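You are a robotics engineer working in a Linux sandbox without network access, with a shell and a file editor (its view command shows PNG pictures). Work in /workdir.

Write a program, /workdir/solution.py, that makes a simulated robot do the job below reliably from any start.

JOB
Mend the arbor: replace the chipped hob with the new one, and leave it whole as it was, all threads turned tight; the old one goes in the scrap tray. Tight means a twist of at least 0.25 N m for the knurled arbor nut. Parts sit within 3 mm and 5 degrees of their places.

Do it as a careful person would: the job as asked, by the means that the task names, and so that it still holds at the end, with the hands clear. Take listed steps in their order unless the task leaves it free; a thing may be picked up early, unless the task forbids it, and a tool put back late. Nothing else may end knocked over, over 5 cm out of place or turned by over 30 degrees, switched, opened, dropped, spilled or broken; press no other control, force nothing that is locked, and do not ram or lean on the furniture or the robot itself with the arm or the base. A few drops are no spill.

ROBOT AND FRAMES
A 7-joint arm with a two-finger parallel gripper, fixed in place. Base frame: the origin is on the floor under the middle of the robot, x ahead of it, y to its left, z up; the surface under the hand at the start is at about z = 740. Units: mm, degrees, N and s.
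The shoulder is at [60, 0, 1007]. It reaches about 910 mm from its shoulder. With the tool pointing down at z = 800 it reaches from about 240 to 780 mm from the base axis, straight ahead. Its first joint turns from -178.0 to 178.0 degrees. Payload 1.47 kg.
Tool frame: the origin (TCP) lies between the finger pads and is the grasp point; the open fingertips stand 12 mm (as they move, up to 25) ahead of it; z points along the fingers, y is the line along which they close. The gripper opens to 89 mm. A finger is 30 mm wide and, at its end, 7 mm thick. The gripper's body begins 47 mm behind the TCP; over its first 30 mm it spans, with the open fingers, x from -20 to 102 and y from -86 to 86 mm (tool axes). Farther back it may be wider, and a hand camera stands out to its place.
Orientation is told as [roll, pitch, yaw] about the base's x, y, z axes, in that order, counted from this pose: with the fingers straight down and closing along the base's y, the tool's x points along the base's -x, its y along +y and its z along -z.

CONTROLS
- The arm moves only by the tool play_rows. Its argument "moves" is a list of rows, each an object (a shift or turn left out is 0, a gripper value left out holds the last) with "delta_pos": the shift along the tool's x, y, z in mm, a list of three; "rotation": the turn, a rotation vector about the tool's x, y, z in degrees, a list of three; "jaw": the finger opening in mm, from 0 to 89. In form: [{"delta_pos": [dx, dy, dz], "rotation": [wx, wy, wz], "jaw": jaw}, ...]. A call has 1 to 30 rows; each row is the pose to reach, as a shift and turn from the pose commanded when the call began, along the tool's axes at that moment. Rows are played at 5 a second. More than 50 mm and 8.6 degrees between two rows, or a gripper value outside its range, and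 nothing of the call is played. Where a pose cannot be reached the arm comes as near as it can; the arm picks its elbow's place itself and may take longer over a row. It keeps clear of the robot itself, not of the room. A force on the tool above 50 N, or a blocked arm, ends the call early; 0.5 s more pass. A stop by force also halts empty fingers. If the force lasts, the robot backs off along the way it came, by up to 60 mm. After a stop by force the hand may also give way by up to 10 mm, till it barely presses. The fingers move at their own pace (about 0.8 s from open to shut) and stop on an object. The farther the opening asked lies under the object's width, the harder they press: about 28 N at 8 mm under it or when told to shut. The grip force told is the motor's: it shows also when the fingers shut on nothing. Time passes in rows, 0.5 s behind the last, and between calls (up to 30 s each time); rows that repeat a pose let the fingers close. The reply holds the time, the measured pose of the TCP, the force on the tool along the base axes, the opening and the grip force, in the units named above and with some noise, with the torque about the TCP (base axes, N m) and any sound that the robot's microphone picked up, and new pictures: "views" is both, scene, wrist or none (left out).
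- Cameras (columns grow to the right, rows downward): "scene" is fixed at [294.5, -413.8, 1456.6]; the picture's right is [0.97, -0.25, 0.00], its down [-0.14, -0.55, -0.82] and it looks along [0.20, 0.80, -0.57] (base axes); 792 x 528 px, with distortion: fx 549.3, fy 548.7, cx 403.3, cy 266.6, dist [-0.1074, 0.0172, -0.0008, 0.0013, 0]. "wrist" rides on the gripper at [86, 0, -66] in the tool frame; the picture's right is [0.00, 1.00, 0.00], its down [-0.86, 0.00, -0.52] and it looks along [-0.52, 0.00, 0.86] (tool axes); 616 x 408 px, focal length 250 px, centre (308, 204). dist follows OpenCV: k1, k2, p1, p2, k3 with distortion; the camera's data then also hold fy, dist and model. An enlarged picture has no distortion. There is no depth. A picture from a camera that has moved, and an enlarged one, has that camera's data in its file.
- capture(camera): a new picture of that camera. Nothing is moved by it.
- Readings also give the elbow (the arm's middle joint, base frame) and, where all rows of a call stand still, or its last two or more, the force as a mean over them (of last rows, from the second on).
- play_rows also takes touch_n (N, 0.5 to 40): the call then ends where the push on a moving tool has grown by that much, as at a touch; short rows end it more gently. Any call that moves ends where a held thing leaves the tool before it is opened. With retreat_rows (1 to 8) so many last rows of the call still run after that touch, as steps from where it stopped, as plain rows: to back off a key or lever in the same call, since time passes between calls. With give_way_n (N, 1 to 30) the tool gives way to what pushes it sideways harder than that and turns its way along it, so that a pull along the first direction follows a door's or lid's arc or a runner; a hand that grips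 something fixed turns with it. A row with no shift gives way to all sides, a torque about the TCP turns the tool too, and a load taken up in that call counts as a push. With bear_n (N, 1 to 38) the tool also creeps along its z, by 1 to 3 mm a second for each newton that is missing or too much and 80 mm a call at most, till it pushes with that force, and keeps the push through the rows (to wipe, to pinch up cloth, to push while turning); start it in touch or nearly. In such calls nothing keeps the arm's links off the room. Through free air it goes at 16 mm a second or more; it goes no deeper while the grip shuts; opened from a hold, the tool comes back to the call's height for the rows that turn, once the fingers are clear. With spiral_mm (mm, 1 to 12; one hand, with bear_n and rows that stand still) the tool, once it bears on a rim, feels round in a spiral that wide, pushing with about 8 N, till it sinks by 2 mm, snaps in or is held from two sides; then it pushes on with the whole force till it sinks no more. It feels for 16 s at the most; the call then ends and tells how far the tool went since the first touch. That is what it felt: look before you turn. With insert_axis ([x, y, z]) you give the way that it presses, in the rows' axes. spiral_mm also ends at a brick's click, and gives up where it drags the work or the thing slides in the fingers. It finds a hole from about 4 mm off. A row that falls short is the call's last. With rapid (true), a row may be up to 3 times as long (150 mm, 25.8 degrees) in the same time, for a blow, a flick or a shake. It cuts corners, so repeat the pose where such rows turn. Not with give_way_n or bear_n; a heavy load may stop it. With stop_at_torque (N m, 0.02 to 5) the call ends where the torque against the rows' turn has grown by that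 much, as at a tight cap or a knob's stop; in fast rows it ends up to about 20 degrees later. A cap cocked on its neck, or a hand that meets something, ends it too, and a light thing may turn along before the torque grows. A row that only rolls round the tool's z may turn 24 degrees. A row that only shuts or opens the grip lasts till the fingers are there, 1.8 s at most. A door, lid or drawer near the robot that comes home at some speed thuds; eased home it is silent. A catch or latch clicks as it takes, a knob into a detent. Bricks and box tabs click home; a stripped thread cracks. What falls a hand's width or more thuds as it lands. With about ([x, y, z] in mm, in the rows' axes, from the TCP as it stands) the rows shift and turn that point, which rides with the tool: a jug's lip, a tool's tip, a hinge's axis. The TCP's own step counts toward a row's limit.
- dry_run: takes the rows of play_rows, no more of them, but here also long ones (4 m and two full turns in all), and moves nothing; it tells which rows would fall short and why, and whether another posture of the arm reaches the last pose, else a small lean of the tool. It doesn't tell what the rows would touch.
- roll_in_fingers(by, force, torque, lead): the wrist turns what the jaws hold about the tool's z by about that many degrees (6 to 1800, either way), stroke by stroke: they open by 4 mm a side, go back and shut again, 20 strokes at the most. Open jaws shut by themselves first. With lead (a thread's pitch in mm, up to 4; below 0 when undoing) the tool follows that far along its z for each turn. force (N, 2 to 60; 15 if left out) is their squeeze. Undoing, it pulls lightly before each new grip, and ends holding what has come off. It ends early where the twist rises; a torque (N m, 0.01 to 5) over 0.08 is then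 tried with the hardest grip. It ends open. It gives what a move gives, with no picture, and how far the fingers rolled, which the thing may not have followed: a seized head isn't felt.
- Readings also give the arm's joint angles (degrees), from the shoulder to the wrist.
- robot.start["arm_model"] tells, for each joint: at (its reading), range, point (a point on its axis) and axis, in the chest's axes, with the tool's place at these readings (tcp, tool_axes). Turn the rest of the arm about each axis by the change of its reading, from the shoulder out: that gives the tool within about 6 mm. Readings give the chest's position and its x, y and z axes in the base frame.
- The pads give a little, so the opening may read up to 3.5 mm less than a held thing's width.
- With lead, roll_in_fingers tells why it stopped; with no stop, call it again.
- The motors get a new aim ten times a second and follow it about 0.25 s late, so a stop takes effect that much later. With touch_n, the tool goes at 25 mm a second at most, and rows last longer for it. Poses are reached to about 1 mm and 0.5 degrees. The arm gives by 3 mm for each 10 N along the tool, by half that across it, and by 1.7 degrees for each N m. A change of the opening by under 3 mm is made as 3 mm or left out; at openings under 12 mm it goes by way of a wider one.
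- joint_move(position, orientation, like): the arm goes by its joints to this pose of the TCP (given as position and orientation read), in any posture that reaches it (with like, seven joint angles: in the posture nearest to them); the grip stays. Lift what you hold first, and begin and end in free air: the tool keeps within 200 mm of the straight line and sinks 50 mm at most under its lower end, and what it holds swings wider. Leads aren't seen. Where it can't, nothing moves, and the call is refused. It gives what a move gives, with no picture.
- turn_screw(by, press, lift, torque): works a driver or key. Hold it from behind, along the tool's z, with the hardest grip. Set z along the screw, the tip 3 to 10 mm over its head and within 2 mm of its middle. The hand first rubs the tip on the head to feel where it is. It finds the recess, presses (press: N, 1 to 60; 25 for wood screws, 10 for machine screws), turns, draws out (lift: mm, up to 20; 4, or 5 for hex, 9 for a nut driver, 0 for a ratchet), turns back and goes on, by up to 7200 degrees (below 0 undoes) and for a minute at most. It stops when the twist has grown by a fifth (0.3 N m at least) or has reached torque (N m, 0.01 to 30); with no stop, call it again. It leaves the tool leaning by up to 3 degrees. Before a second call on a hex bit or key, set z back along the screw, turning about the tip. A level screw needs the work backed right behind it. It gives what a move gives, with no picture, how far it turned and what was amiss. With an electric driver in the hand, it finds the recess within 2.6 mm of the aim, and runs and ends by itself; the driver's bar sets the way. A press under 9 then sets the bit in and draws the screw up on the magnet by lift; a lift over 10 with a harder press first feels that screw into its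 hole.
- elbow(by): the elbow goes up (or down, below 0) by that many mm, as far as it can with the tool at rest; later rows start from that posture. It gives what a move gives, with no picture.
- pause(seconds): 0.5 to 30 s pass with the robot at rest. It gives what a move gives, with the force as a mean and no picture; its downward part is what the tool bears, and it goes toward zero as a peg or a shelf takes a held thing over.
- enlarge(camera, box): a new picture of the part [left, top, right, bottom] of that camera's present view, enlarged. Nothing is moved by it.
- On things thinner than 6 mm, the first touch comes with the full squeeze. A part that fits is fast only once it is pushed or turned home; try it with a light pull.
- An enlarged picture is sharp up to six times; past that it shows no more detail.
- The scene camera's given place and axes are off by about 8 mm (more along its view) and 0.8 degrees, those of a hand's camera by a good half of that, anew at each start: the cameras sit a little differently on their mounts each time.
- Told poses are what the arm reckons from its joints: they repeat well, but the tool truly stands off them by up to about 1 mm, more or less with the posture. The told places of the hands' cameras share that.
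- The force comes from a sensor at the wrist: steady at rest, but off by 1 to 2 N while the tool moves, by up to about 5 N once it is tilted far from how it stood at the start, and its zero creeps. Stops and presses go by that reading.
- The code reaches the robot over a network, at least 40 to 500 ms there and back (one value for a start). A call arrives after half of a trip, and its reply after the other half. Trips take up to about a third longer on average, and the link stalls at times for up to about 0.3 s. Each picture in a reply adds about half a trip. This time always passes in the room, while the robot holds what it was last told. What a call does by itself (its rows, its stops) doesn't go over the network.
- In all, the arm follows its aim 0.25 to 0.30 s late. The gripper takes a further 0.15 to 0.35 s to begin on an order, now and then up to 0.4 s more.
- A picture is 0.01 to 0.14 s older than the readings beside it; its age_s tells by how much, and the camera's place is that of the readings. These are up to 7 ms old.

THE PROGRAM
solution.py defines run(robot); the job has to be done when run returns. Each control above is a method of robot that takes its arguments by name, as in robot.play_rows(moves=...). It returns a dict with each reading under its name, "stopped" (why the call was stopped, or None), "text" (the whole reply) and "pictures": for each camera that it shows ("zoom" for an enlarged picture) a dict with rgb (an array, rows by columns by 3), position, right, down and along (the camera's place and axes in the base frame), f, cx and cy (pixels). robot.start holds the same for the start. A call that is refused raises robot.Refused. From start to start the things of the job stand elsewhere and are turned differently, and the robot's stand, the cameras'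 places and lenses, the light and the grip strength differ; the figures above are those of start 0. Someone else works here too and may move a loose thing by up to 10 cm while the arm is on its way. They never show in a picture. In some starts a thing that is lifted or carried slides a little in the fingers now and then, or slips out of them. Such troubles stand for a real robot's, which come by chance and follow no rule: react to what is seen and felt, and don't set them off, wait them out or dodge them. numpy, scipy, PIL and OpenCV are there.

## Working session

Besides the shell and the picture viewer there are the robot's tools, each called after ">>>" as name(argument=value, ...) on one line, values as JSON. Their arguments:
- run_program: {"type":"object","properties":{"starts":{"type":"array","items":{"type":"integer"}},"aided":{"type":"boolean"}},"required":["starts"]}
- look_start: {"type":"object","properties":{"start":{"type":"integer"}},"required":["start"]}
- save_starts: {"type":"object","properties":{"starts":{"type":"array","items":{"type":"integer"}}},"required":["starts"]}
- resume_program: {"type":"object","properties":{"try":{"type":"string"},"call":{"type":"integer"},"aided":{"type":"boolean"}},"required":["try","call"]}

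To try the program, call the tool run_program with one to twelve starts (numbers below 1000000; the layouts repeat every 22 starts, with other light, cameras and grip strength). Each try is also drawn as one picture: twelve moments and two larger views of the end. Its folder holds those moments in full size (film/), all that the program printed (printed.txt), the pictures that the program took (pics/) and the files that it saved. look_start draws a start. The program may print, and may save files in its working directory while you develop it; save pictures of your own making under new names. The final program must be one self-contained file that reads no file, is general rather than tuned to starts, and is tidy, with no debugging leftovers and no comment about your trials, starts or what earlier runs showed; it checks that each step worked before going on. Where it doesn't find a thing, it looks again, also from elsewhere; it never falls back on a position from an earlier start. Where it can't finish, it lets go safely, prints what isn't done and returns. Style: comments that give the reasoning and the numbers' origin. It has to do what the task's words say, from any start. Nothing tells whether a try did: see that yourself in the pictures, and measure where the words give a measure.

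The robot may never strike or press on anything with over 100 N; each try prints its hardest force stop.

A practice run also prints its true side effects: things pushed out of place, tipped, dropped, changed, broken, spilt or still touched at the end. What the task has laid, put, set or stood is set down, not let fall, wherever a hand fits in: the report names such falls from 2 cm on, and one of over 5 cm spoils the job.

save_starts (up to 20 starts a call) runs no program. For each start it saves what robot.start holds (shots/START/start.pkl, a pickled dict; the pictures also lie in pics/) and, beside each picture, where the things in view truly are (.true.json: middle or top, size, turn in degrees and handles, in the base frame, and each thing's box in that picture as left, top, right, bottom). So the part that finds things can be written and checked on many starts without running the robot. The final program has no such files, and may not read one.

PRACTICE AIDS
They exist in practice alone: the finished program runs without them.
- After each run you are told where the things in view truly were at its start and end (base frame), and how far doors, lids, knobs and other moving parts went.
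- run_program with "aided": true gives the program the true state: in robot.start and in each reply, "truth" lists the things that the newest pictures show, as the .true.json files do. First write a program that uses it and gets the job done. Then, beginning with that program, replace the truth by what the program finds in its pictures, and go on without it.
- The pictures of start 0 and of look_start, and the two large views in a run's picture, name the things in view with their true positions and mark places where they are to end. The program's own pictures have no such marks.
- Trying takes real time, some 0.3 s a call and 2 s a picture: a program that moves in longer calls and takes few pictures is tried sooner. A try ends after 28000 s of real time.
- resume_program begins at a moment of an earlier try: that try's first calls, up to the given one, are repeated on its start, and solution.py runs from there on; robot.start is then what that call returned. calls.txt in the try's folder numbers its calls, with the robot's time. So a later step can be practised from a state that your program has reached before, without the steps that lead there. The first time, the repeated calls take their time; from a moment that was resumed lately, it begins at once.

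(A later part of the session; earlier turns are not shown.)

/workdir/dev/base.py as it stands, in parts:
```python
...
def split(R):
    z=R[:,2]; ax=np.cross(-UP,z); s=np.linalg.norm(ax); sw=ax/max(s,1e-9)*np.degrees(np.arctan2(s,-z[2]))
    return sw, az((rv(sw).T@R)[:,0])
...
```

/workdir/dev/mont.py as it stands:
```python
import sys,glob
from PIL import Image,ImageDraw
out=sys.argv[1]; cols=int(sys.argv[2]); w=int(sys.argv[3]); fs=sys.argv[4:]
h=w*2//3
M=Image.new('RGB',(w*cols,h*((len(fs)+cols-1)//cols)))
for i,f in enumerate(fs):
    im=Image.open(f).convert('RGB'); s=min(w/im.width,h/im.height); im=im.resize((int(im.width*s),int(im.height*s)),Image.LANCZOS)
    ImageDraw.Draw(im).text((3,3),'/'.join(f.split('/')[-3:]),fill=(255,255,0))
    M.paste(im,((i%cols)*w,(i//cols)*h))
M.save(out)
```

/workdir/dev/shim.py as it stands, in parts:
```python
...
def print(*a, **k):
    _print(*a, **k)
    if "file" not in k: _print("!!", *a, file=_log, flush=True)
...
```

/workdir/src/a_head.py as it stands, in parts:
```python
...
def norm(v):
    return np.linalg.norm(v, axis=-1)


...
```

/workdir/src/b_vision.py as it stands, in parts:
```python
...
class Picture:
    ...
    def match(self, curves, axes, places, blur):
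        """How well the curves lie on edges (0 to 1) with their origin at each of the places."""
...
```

>>> run_program(starts=[11,12,16,18,19,20,21,23], aided=true)

```text
start 11: the program ran to its end; ended at 862 s after 606 calls; force stops 0; side effects: none; picture: runs/015_start11/film.png
truly, at the start (base frame, mm): milling arbor middle [523.0, 416.0, 838.0], turned -15.0 degrees; short spacing ring middle [523.0, 416.0, 812.0], turned -105.0 degrees; hob middle [319.0, 552.0, 772.0], turned 171.0 degrees; long spacing ring middle [523.0, 416.0, 869.0], turned -105.0 degrees; running bush middle [523.0, 416.0, 895.0], turned -105.0 degrees; medium spacing ring middle [523.0, 416.0, 918.0], turned -105.0 degrees; knurled arbor nut middle [523.0, 416.0, 936.0], turned -15.0 degrees; chipped hob middle [523.0, 416.0, 838.0], turned -105.0 degrees; scrap tray top [704.0, 289.0, 744.0], turned -48.0 degrees
truly, at the end (base frame, mm): 
mishap bush the fingers missed it
The arbor is whole again with the new hob, and the old one is in the scrap tray.

start 12: the program ran to its end; ended at 823 s after 567 calls; force stops 0; side effects: none; picture: runs/015_start12/film.png
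truly, at the start (base frame, mm): milling arbor middle [541.0, 239.0, 838.0], turned -105.0 degrees; short spacing ring middle [541.0, 238.0, 812.0], turned 165.0 degrees; hob middle [580.0, 504.0, 772.0], turned -145.0 degrees; long spacing ring middle [541.0, 239.0, 869.0], turned 165.0 degrees; running bush middle [541.0, 239.0, 895.0], turned 165.0 degrees; medium spacing ring middle [541.0, 239.0, 918.0], turned 165.0 degrees; knurled arbor nut middle [541.0, 239.0, 936.0], turned -105.0 degrees; chipped hob middle [541.0, 239.0, 838.0], turned 165.0 degrees; scrap tray top [572.0, 2.0, 744.0], turned -97.0 degrees
truly, at the end (base frame, mm): milling arbor middle [541.0, 239.0, 838.0], turned -105.0 degrees; hob middle [447.0, 422.0, 767.0], turned -141.0 degrees; running bush middle [448.0, -52.0, 755.0], turned -54.0 degrees; medium spacing ring middle [385.0, 337.0, 758.0], turned 14.0 degrees; knurled arbor nut middle [451.0, 32.0, 750.0], turned -20.0 degrees; scrap tray top [572.0, 2.0, 744.0], turned -97.0 degrees; scrap tray middle [572.0, 2.0, 755.0], turned -97.0 degrees; urethane spring middle [434.0, 103.0, 770.0], turned -105.0 degrees; drill chuck middle [684.0, -167.0, 757.0], turned 173.0 degrees
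truly, parts that move: brown postal box left side turns from 90 (shut) to 0 (open) degrees: 0 at the start, 0 to 0 on the way, 0 at the end; brown postal box left front ear turns from 90 (shut) to 0 (open) degrees: 0 at the start, 0 to 0 on the way, 0 at the end; brown postal box left back ear turns from 90 (shut) to 0 (open) degrees: 0 at the start, 0 to 0 on the way, 0 at the end; brown postal box left lid wing turns from 90 (shut) to 0 (open) degrees: 0 at the start, 0 to 0 on the way, 0 at the end
mishap new hob it slipped out of the fingers
mishap medium ring something is in the fingers' way
The arbor is whole again with the new hob, and the old one is in the scrap tray.

start 16: the program ran to its end; ended at 1389 s after 862 calls; force stops 0; side effects: none; picture: runs/015_start16/film.png
truly, at the start (base frame, mm): milling arbor middle [639.0, 284.0, 838.0], turned -31.0 degrees; short spacing ring middle [639.0, 284.0, 812.0], turned -121.0 degrees; hob middle [410.0, 363.0, 772.0], turned -108.0 degrees; long spacing ring middle [639.0, 284.0, 869.0], turned -121.0 degrees; running bush middle [639.0, 284.0, 895.0], turned -121.0 degrees; medium spacing ring middle [639.0, 284.0, 918.0], turned -121.0 degrees; knurled arbor nut middle [639.0, 284.0, 936.0], turned -31.0 degrees; chipped hob middle [639.0, 284.0, 838.0], turned -121.0 degrees; scrap tray top [761.0, 75.0, 744.0], turned -87.0 degrees
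truly, at the end (base frame, mm): milling arbor middle [639.0, 284.0, 838.0], turned -31.0 degrees; hob middle [475.0, 169.0, 767.0], turned -59.0 degrees; long spacing ring middle [639.0, 284.0, 869.0], turned -121.0 degrees; running bush middle [643.0, 100.0, 755.0], turned -144.0 degrees; medium spacing ring middle [375.0, 276.0, 748.0], turned -101.0 degrees; knurled arbor nut middle [511.0, 56.0, 750.0], turned -5.0 degrees; chipped hob middle [639.0, 284.0, 838.0], turned -121.0 degrees; scrap tray top [761.0, 75.0, 744.0], turned -87.0 degrees; urethane spring middle [583.0, 70.0, 770.0], turned -64.0 degrees; scrap tray middle [761.0, 75.0, 755.0], turned -87.0 degrees; drill chuck middle [949.0, 28.0, 757.0], turned -147.0 degrees; arbor leaflet middle [819.0, 480.0, 873.0], turned -57.0 degrees; arbor parts board middle [459.0, 471.0, 746.0], turned -42.0 degrees
failure new hob the arbor's shaft and key were not found
The arbor is whole again with the new hob, and the old one is in the scrap tray.

start 18: the program ran to its end; ended at 1602 s after 1064 calls; force stops 0; side effects: none; picture: runs/015_start18/film.png
truly, at the start (base frame, mm): milling arbor middle [569.0, 208.0, 838.0], turned -73.0 degrees; short spacing ring middle [569.0, 208.0, 812.0], turned -163.0 degrees; hob middle [622.0, 393.0, 772.0], turned -72.0 degrees; long spacing ring middle [569.0, 208.0, 869.0], turned -163.0 degrees; running bush middle [569.0, 208.0, 895.0], turned -163.0 degrees; medium spacing ring middle [569.0, 208.0, 918.0], turned -163.0 degrees; knurled arbor nut middle [569.0, 208.0, 936.0], turned -73.0 degrees; chipped hob middle [569.0, 208.0, 838.0], turned -163.0 degrees; scrap tray top [568.0, 0.0, 744.0], turned -82.0 degrees
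truly, at the end (base frame, mm): milling arbor middle [569.0, 208.0, 838.0], turned -73.0 degrees; short spacing ring middle [569.0, 208.0, 812.0], turned -163.0 degrees; hob middle [405.0, 292.0, 767.0], turned 125.0 degrees; long spacing ring middle [569.0, 208.0, 869.0], turned -163.0 degrees; running bush middle [574.0, -301.0, 764.0], turned 42.0 degrees; medium spacing ring middle [488.0, -149.0, 758.0], turned -130.0 degrees; knurled arbor nut middle [341.0, 455.0, 759.0], turned 147.0 degrees; chipped hob middle [569.0, 208.0, 838.0], turned -163.0 degrees; scrap tray top [568.0, 0.0, 744.0], turned -82.0 degrees; urethane spring middle [414.0, 63.0, 770.0], turned -104.0 degrees; scrap tray middle [568.0, 0.0, 755.0], turned -82.0 degrees; arbor leaflet middle [883.0, 195.0, 873.0], turned -91.0 degrees
truly, parts that move: brown postal box left back ear turns from 90 (shut) to 0 (open) degrees: 0 at the start, 0 to 0 on the way, 0 at the end; brown postal box left side turns from 90 (shut) to 0 (open) degrees: 0 at the start, 0 to 0 on the way, 0 at the end; brown postal box left lid wing turns from 90 (shut) to 0 (open) degrees: 0 at the start, 0 to 0 on the way, 0 at the end; brown postal box left front ear turns from 90 (shut) to 0 (open) degrees: 0 at the start, 0 to 0 on the way, 0 at the end; brown postal box lid turns from 90 (shut) to 0 (open) degrees: 0 at the start, 0 to 0 on the way, 0 at the end; brown postal box lid flap turns from 90 (shut) to 0 (open) degrees: 0 at the start, 0 to 0 on the way, 0 at the end; brown postal box back wall turns from 90 (shut) to 0 (open) degrees: -0 at the start, -0 to -0 on the way, -0 at the end; brown postal box right back ear turns from 90 (shut) to 0 (open) degrees: 0 at the start, 0 to 0 on the way, 0 at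 the end
failure new hob the arbor's shaft and key were not found
mishap nut something is in the fingers' way
failure medium ring the medium ring was not found
failure bush the bush was not found
The arbor is whole again with the new hob, and the old one is in the scrap tray.

start 19: the program ran to its end; ended at 1526 s after 949 calls; force stops 0; side effects: none; picture: runs/015_start19/film.png
truly, at the start (base frame, mm): milling arbor middle [670.0, 122.0, 838.0], turned -117.0 degrees; short spacing ring middle [670.0, 122.0, 812.0], turned 153.0 degrees; hob middle [441.0, 303.0, 763.0], turned -42.0 degrees; long spacing ring middle [670.0, 122.0, 869.0], turned 153.0 degrees; running bush middle [670.0, 122.0, 895.0], turned 153.0 degrees; medium spacing ring middle [670.0, 122.0, 918.0], turned 153.0 degrees; knurled arbor nut middle [670.0, 122.0, 936.0], turned -117.0 degrees; chipped hob middle [670.0, 122.0, 838.0], turned 153.0 degrees; scrap tray top [648.0, -109.0, 744.0], turned -79.0 degrees
truly, at the end (base frame, mm): milling arbor middle [670.0, 122.0, 838.0], turned -117.0 degrees; short spacing ring middle [670.0, 122.0, 812.0], turned 153.0 degrees; hob middle [489.0, 159.0, 767.0], turned 80.0 degrees; long spacing ring middle [670.0, 122.0, 869.0], turned 153.0 degrees; running bush middle [313.0, 417.0, 764.0], turned -8.0 degrees; medium spacing ring middle [502.0, -120.0, 758.0], turned -126.0 degrees; knurled arbor nut middle [564.0, -428.0, 759.0], turned 130.0 degrees; chipped hob middle [670.0, 122.0, 838.0], turned 153.0 degrees; scrap tray top [648.0, -109.0, 744.0], turned -79.0 degrees
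truly, parts that move: brown postal box left front ear turns from 90 (shut) to 0 (open) degrees: 0 at the start, 0 to 0 on the way, 0 at the end; brown postal box left side turns from 90 (shut) to 0 (open) degrees: 0 at the start, 0 to 0 on the way, 0 at the end; brown postal box left back ear turns from 90 (shut) to 0 (open) degrees: 0 at the start, 0 to 0 on the way, 0 at the end; brown postal box left lid wing turns from 90 (shut) to 0 (open) degrees: 0 at the start, 0 to 0 on the way, 0 at the end; brown postal box back wall turns from 90 (shut) to 0 (open) degrees: -0 at the start, -0 to -0 on the way, -0 at the end; brown postal box lid turns from 90 (shut) to 0 (open) degrees: 0 at the start, 0 to 0 on the way, 0 at the end; brown postal box lid flap turns from 90 (shut) to 0 (open) degrees: 0 at the start, 0 to 0 on the way, 0 at the end
failure new hob the arbor's shaft and key were not found
mishap nut it slipped out of the fingers
failure medium ring the medium ring was not found
failure bush the bush was not found
The arbor is whole again with the new hob, and the old one is in the scrap tray.

start 20: the program ran to its end; ended at 1219 s after 799 calls; force stops 0; side effects: none; picture: runs/015_start20/film.png
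truly, at the start (base frame, mm): milling arbor middle [565.0, 459.0, 838.0], turned -39.0 degrees; short spacing ring middle [565.0, 460.0, 812.0], turned -129.0 degrees; hob middle [238.0, 517.0, 772.0], turned 51.0 degrees; long spacing ring middle [565.0, 460.0, 869.0], turned -129.0 degrees; running bush middle [565.0, 460.0, 895.0], turned -129.0 degrees; medium spacing ring middle [565.0, 460.0, 918.0], turned -129.0 degrees; knurled arbor nut middle [565.0, 459.0, 936.0], turned -39.0 degrees; chipped hob middle [565.0, 459.0, 838.0], turned -129.0 degrees; scrap tray top [676.0, 292.0, 744.0], turned -48.0 degrees
truly, at the end (base frame, mm): milling arbor middle [565.0, 459.0, 838.0], turned -39.0 degrees; short spacing ring middle [565.0, 460.0, 812.0], turned -129.0 degrees; hob middle [396.0, 383.0, 767.0], turned -86.0 degrees; long spacing ring middle [565.0, 460.0, 869.0], turned -129.0 degrees; running bush middle [241.0, 427.0, 764.0], turned -157.0 degrees; medium spacing ring middle [262.0, 489.0, 757.0], turned 73.0 degrees; knurled arbor nut middle [597.0, 188.0, 750.0], turned -78.0 degrees; chipped hob middle [565.0, 459.0, 838.0], turned -129.0 degrees; scrap tray top [676.0, 292.0, 744.0], turned -48.0 degrees; urethane spring middle [507.0, 243.0, 770.0], turned -59.0 degrees; scrap tray middle [676.0, 292.0, 755.0], turned -48.0 degrees
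truly, parts that move: brown postal box left front ear turns from 90 (shut) to 0 (open) degrees: 0 at the start, 0 to 0 on the way, 0 at the end
failure new hob the arbor's shaft and key were not found
mishap nut something is in the fingers' way
failure medium ring the medium ring was not found
failure bush the bush was not found
The arbor is whole again with the new hob, and the old one is in the scrap tray.

start 21: the program ran to its end; ended at 1357 s after 879 calls; force stops 0; side effects: none; picture: runs/015_start21/film.png
truly, at the start (base frame, mm): milling arbor middle [344.0, 451.0, 838.0], turned -61.0 degrees; short spacing ring middle [344.0, 451.0, 812.0], turned -151.0 degrees; hob middle [177.0, 590.0, 772.0], turned 69.0 degrees; long spacing ring middle [344.0, 451.0, 869.0], turned -151.0 degrees; running bush middle [344.0, 451.0, 895.0], turned -151.0 degrees; medium spacing ring middle [344.0, 451.0, 918.0], turned -151.0 degrees; knurled arbor nut middle [344.0, 451.0, 936.0], turned -61.0 degrees; chipped hob middle [344.0, 451.0, 838.0], turned -151.0 degrees; scrap tray top [595.0, 412.0, 744.0], turned -52.0 degrees; urethane spring middle [433.0, 313.0, 770.0], turned -52.0 degrees
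truly, at the end (base frame, mm): milling arbor middle [344.0, 451.0, 838.0], turned -61.0 degrees; short spacing ring middle [344.0, 451.0, 812.0], turned -151.0 degrees; hob middle [156.0, 444.0, 767.0], turned 133.0 degrees; long spacing ring middle [344.0, 451.0, 869.0], turned -151.0 degrees; running bush middle [453.0, 224.0, 763.0], turned -9.0 degrees; medium spacing ring middle [525.0, 308.0, 748.0], turned -167.0 degrees; knurled arbor nut middle [316.0, 268.0, 750.0], turned 63.0 degrees; chipped hob middle [344.0, 451.0, 838.0], turned -151.0 degrees; scrap tray top [595.0, 412.0, 744.0], turned -52.0 degrees; urethane spring middle [433.0, 313.0, 770.0], turned -52.0 degrees; scrap tray middle [595.0, 412.0, 755.0], turned -52.0 degrees
truly, parts that move: brown postal box left lid wing turns from 90 (shut) to 0 (open) degrees: 0 at the start, 0 to 0 on the way, 0 at the end; brown postal box left back ear turns from 90 (shut) to 0 (open) degrees: 0 at the start, 0 to 0 on the way, 0 at the end
failure new hob the arbor's shaft and key were not found
failure bush the bush was not found
The arbor is whole again with the new hob, and the old one is in the scrap tray.

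start 23: the program ran to its end; ended at 1161 s after 818 calls; force stops 0; side effects: none; picture: runs/015_start23/film.png
truly, at the start (base frame, mm): milling arbor middle [617.0, -236.0, 838.0], turned -81.0 degrees; short spacing ring middle [618.0, -236.0, 812.0], turned -171.0 degrees; hob middle [629.0, -46.0, 772.0], turned -33.0 degrees; long spacing ring middle [618.0, -236.0, 869.0], turned -171.0 degrees; running bush middle [618.0, -236.0, 895.0], turned -171.0 degrees; medium spacing ring middle [618.0, -236.0, 918.0], turned -171.0 degrees; knurled arbor nut middle [617.0, -236.0, 936.0], turned -81.0 degrees; chipped hob middle [617.0, -236.0, 838.0], turned -171.0 degrees; scrap tray top [564.0, -451.0, 744.0], turned -104.0 degrees; urethane spring middle [414.0, -342.0, 770.0], turned -110.0 degrees
truly, at the end (base frame, mm): milling arbor middle [617.0, -236.0, 838.0], turned -81.0 degrees; short spacing ring middle [618.0, -236.0, 812.0], turned -171.0 degrees; hob middle [396.0, -457.0, 760.0], turned 162.0 degrees; long spacing ring middle [618.0, -236.0, 869.0], turned -171.0 degrees; running bush middle [460.0, -212.0, 764.0], turned -123.0 degrees; medium spacing ring middle [424.0, -53.0, 748.0], turned 66.0 degrees; knurled arbor nut middle [473.0, -120.0, 750.0], turned 48.0 degrees; chipped hob middle [617.0, -236.0, 838.0], turned -171.0 degrees; scrap tray top [564.0, -451.0, 744.0], turned -104.0 degrees; arbor parts board middle [638.0, 21.0, 746.0], turned -100.0 degrees; urethane spring middle [414.0, -342.0, 770.0], turned -110.0 degrees
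failure bush the bush was not found
The arbor is whole again with the new hob, and the old one is in the scrap tray.
```

```bash
cd /workdir; for s in 11 12 18; do echo "### $s"; grep -h '^!!\|^== \|^\* lying\|^\* laid\|^\* turned\|^\* inspect' runs/015_start$s/log.txt | cut -c1-175 | sed 's/, .size.*yaw/ yaw/; s/, .foot_top.*//' | head -n 48; done
```

```text
### 11
* inspect new hob [316. 552. 786.] p[319.  550.6 790.8] lean 0.0 err[ 0.  -1.4 -1.2] yaw0.1 tilt 0
== lay down new hob
!! tip new hob 180
* inspect new hob [348.4 352.8 786.8] truth ([333.0, 346.0, 767.0], 149.0, 90)
* laid 59.21850791879642 {'name': 'hob', 'centre': [333.0, 346.0, 767.0] yaw': 149.0, 'tilt': 90
* turned to -175.77205556393403
* inspect new hob [348.1 352.7 788.8] truth ([348.0, 353.0, 767.0], -86.0, 90)
* inspect new hob [348. 356. 786.] truth ([348.0, 353.0, 767.0], -86.0, 90)
* lying new hob [348. 356. 786.] p[367.7 354.6 765.7] lean 89.8 err[-0.3  0.1 -1.4] yaw90.3 tilt 90 [99.7  7.1  0.4]
!! tip new hob 90
* inspect new hob [348.4 352.4 779.8] p[343.  348.3 778.9] lean 0.0 err[-0.  -0.7 -1.1] yaw-0.4 tilt 0
== standing new hob {'name': 'hob', 'centre': [343.0, 349.0, 760.0] yaw': -13.0, 'tilt': 0
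== remove nut call 165
* inspect nut [522.9 415.9 946. ] p[522.8 415.5 944.8] lean 0.0 err[-0.2 -0.5 -1.2] yaw-96.1 tilt 0
* inspect nut [440.4 248.4 758.8] p[440.6 248.2 759.2] lean 0.0 err[-0.4 -0.8 -0.8] yaw-47.7 tilt 0
== lay down nut
!! tip nut 180
* inspect nut [348.7 352.5 757.9] p[340.5 343.5 737.7] lean 35.1 err[  1.3 -10.5 -29.5] yaw128.1 tilt 90
* laid 42.240953534945504 {'name': 'knurled arbor nut', 'centre': [342.0, 349.0, 759.0] yaw': -47.0, 'tilt': 90
* turned to 4.221089193866604
* inspect nut [348.  352.2 760. ] truth ([348.0, 351.0, 759.0], -86.0, 90)
* inspect nut [352. 352. 766.] truth ([348.0, 351.0, 759.0], -86.0, 90)
* lying nut [352. 352. 766.] p[357.8 350.5 757.8] lean 90.4 err[-0.2 -1.2 -1.1] yaw-88.6 tilt 90 [99.7  7.1 -0.7]
!! tip nut 90
* inspect nut [348.3 351.9 757.3] p[348.2 352.1 758.2] lean 0.0 err[ 0.2  0.1 -9.8] yaw147.7 tilt 150
== standing nut {'name': 'knurled arbor nut', 'centre': [348.0, 352.0, 758.0] yaw': -38.0, 'tilt': 150
== remove medium ring call 349
* inspect medium ring [264.4 440.7 755.6] p[264.8 440.3 755.4] lean 0.0 err[-0.2 -0.7 -0.6] yaw-0.0 tilt 0
== lay down medium ring
!! tip medium ring 180
* inspect medium ring [348.2 352.5 755. ] truth ([314.0, 383.0, 758.0], 131.0, 90)
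* laid 42.04129403845765 {'name': 'medium spacing ring', 'centre': [314.0, 383.0, 758.0] yaw': 131.0, 'tilt': 90
* turned to -262.9846235419402
* inspect medium ring [348.4 351.8 755.8] truth ([353.0, 353.0, 758.0], 7.0, 90)
* inspect medium ring [352. 356. 762.] truth ([353.0, 353.0, 758.0], 7.0, 90)
* lying medium ring [352. 356. 762.] p[351.6 360.7 757.1] lean 89.7 err[-0.4 -0.3 -0.9] yaw91.5 tilt 90 [-12.1  99.3   0.5]
!! tip medium ring 90
* inspect medium ring [347.9 352.3 755.4] p[340.1 346.9 755.7] lean 0.0 err[-7.9 -5.1 -8.3] yaw-6.6 tilt 148
== standing medium ring {'name': 'medium spacing ring', 'centre': [348.0, 352.0, 756.0] yaw': -109.0, 'tilt': 148
== remove bush call 530
* inspect bush [447.6 164.4 769.4] p[448.2 164.4 769.3] lean 0.0 err[ -74.8 -251.6 -140.7] yaw-15.7 tilt 0
== lay down bush
!! tip bush 180
* inspect bush [348.5 352.3 767.9] truth ([523.0, 416.0, 895.0], -105.0, 0)
* laid 42.236579277393176 {'name': 'running bush', 'centre': [523.0, 416.0, 895.0] yaw': -105.0, 'tilt': 0
!! mishap bush the fingers missed it
== free_hand bush call 603
!! The arbor is whole again with the new hob, and the old one is in the scrap tray.
### 12
* inspect new hob [580. 504. 786.] p[580.4 503.6 791.8] lean 0.0 err[ 0.4 -0.4 -0.2] yaw0.1 tilt 0
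== lay down new hob
!! tip new hob 180
* inspect new hob [384.4 335.6 788.3] truth ([369.0, 329.0, 767.0], -36.0, 90)
* laid 54.262281966442586 {'name': 'hob', 'centre': [369.0, 329.0, 767.0] yaw': -36.0, 'tilt': 90
!! heard thud
!! mishap new hob it slipped out of the fingers
== free_hand new hob call 73
== remove nut call 76
* inspect nut [541.5 238.1 946. ] p[541.2 237.9 946. ] lean 0.0 err[ 0.2 -1.1 -0. ] yaw138.6 tilt 0
* inspect nut [451.9  32.3 759.4] p[452.3  31.3 760. ] lean 0.0 err[ 0.3 -0.7 -0. ] yaw180.0 tilt 0
== lay down nut
!! tip nut 180
* inspect nut [383.9 336.5 759.1] truth ([379.0, 332.0, 759.0], -36.0, 90)
* laid 53.88220381279925 {'name': 'knurled arbor nut', 'centre': [379.0, 332.0, 759.0] yaw': -36.0, 'tilt': 90
* turned to 21.700798720485224
* inspect nut [384.6 336.4 759.7] truth ([383.0, 339.0, 759.0], -68.0, 90)
* inspect nut [388. 336. 766.] truth ([383.0, 339.0, 759.0], -68.0, 90)
* lying nut [388. 336. 766.] p[392.3 342.3 759.5] lean 90.6 err[ 0.6 -1.6  0.6] yaw-82.5 tilt 90 [86.8 49.7 -1. ]
!! tip nut 91
* inspect nut [384.3 336.  760.1] p[386.6 338.  757.8] lean 0.0 err[  2.6   1.  -10.2] yaw16.1 tilt 148
== standing nut {'name': 'knurled arbor nut', 'centre': [384.0, 337.0, 758.0] yaw': 36.0, 'tilt': 148
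== remove medium ring call 263
* inspect medium ring [343.8 440.2 755.7] p[344.7 439.9 755.1] lean 0.0 err[ 0.7 -0.1 -0.9] yaw-0.6 tilt 0
== lay down medium ring
!! tip medium ring 180
* inspect medium ring [383.9 336.8 755.2] truth ([415.0, 307.0, 758.0], 145.0, 90)
* laid 54.693328388744426 {'name': 'medium spacing ring', 'centre': [415.0, 307.0, 758.0] yaw': 145.0, 'tilt': 90
* turned to -76.17519973335686
* inspect medium ring [384.3 336.1 755.9] truth ([385.0, 337.0, 758.0], 14.0, 90)
* inspect medium ring [456. 424. 762.] truth ([385.0, 337.0, 758.0], 14.0, 90)
* lying medium ring [456. 424. 762.] p[435.9 437.3 766.1] lean 90.2 err[55.9 94.1  8.2] yaw-66.4 tilt 90 [-62.5  78.1  -0.4]
!! tip medium ring 90
!! mishap medium ring something is in the fingers' way
== free_hand medium ring call 395
== remove bush call 398
* inspect bush [448.2 -51.8 769.7] p[448.7 -52.4 769.8] lean 0.0 err[ 0.7 -0.4 -0.2] yaw-0.1 tilt 0
== lay down bush
!! tip bush 180
* inspect bush [ 556.1 -163.4  769.9] truth ([545.0, -163.0, 764.0], 73.0, 90)
* laid -18.19329293802079 {'name': 'running bush', 'centre': [545.0, -163.0, 764.0] yaw': 73.0, 'tilt': 90
* turned to -170.8770074986603
* inspect bush [ 556.1 -163.9  769.8] truth ([556.0, -163.0, 763.0], -81.0, 90)
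* inspect bush [ 560. -164.  776.] truth ([556.0, -163.0, 763.0], -81.0, 90)
* lying bush [ 560. -164.  776.] p[ 570.8 -161.9  763.3] lean 90.0 err[-0.  -1.3  0.3] yaw-89.2 tilt 90 [98.7 16.2 -0. ]
!! tip bush 90
* inspect bush [ 555.8 -164.1  769.2] p[ 558.1 -162.   769.5] lean 0.0 err[ 0.1 -1.  -0.5] yaw0.6 tilt 0
== standing bush {'name': 'running bush', 'centre': [558.0, -161.0, 755.0] yaw': -67.0, 'tilt': 0
### 18
* inspect new hob [624. 392. 786.] p[621.4 393.1 792.4] lean 0.0 err[-0.6  0.1  0.4] yaw0.4 tilt 0
== lay down new hob
!! tip new hob 180
* inspect new hob [404.4 292.9 789.1] truth ([394.0, 294.0, 767.0], 137.0, 90)
* laid 48.30463629083212 {'name': 'hob', 'centre': [394.0, 294.0, 767.0] yaw': 137.0, 'tilt': 90
* turned to 34.861940921776664
* inspect new hob [404.  291.9 789.3] truth ([405.0, 292.0, 767.0], 125.0, 90)
* inspect new hob [404. 292. 786.] truth ([405.0, 292.0, 767.0], 125.0, 90)
* lying new hob [404. 292. 786.] truth ([405.0, 292.0, 767.0], 125.0, 90) None
* inspect new hob [416.  64. 786.] truth ([405.0, 292.0, 767.0], 125.0, 90)
* lying new hob [416.  64. 786.] truth ([405.0, 292.0, 767.0], 125.0, 90) None
!! failure new hob the arbor's shaft and key were not found
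== free_hand new hob call 236
== remove nut call 239
* inspect nut [568.9 207.3 946. ] p[568.8 207.4 945.2] lean 0.0 err[-0.2 -0.6 -0.8] yaw-138.0 tilt 0
* inspect nut [404.5 135.9 758.8] p[404.5 136.6 760.1] lean 0.0 err[-0.5  0.6  0.1] yaw-22.4 tilt 0
== lay down nut
!! tip nut 180
* inspect nut [344.9 452.6 758.7] truth ([337.0, 450.0, 759.0], -43.0, 90)
* laid 47.26511622841823 {'name': 'knurled arbor nut', 'centre': [337.0, 450.0, 759.0] yaw': -43.0, 'tilt': 90
* turned to -123.28919767695369
* inspect nut [343.6 452.5 759.9] p[343.7 454.8 752. ] lean 34.0 err[ -1.    4.1 -15.3] yaw123.1 tilt 90
== standing nut {'name': 'knurled arbor nut', 'centre': [341.0, 455.0, 759.0] yaw': 147.0, 'tilt': 90
!! mishap nut something is in the fingers' way
== free_hand nut call 355
== remove medium ring call 358
* inspect medium ring [444.1 -15.8 755.8] p[444.1 -15.4 756.1] lean 4.0 err[-0.3  0.6  0.1] yaw0.8 tilt 0
== lay down medium ring
!! tip medium ring 176
* inspect medium ring [ 484.5 -152.3  756. ] truth ([464.0, -209.0, 758.0], -103.0, 90)
* laid -12.15601077916337 {'name': 'medium spacing ring', 'centre': [464.0, -209.0, 758.0] yaw': -103.0, 'tilt': 90
* turned to -40.602033845285376
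* inspect medium ring [ 484.8 -152.8  756. ] truth ([488.0, -149.0, 758.0], -130.0, 90)
* inspect medium ring [ 656. -204.  762.] truth ([488.0, -149.0, 758.0], -130.0, 90)
* lying medium ring [ 656. -204.  762.] truth ([488.0, -149.0, 758.0], -130.0, 90) None
* inspect medium ring [524. -72. 762.] truth ([488.0, -149.0, 758.0], -130.0, 90)
* lying medium ring [524. -72. 762.] truth ([488.0, -149.0, 758.0], -130.0, 90) None
* inspect medium ring [416.  60. 762.] truth ([488.0, -149.0, 758.0], -130.0, 90)
* lying medium ring [416.  60. 762.] truth ([488.0, -149.0, 758.0], -130.0, 90) None
* inspect medium ring [632. -56. 762.] truth ([488.0, -149.0, 758.0], -130.0, 90)
* lying medium ring [632. -56. 762.] truth ([488.0, -149.0, 758.0], -130.0, 90) None
* inspect medium ring [612.  72. 762.] truth ([488.0, -149.0, 758.0], -130.0, 90)
* lying medium ring [612.  72. 762.] truth ([488.0, -149.0, 758.0], -130.0, 90) None
* inspect medium ring [504.  60. 762.] truth ([488.0, -149.0, 758.0], -130.0, 90)
* lying medium ring [504.  60. 762.] truth ([488.0, -149.0, 758.0], -130.0, 90) None
* inspect medium ring [ 684. -204.  762.] truth ([488.0, -149.0, 758.0], -130.0, 90)
* lying medium ring [ 684. -204.  762.] truth ([488.0, -149.0, 758.0], -130.0, 90) None
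* inspect medium ring [ 492. -528.  762.] truth ([488.0, -149.0, 758.0], -130.0, 90)
```

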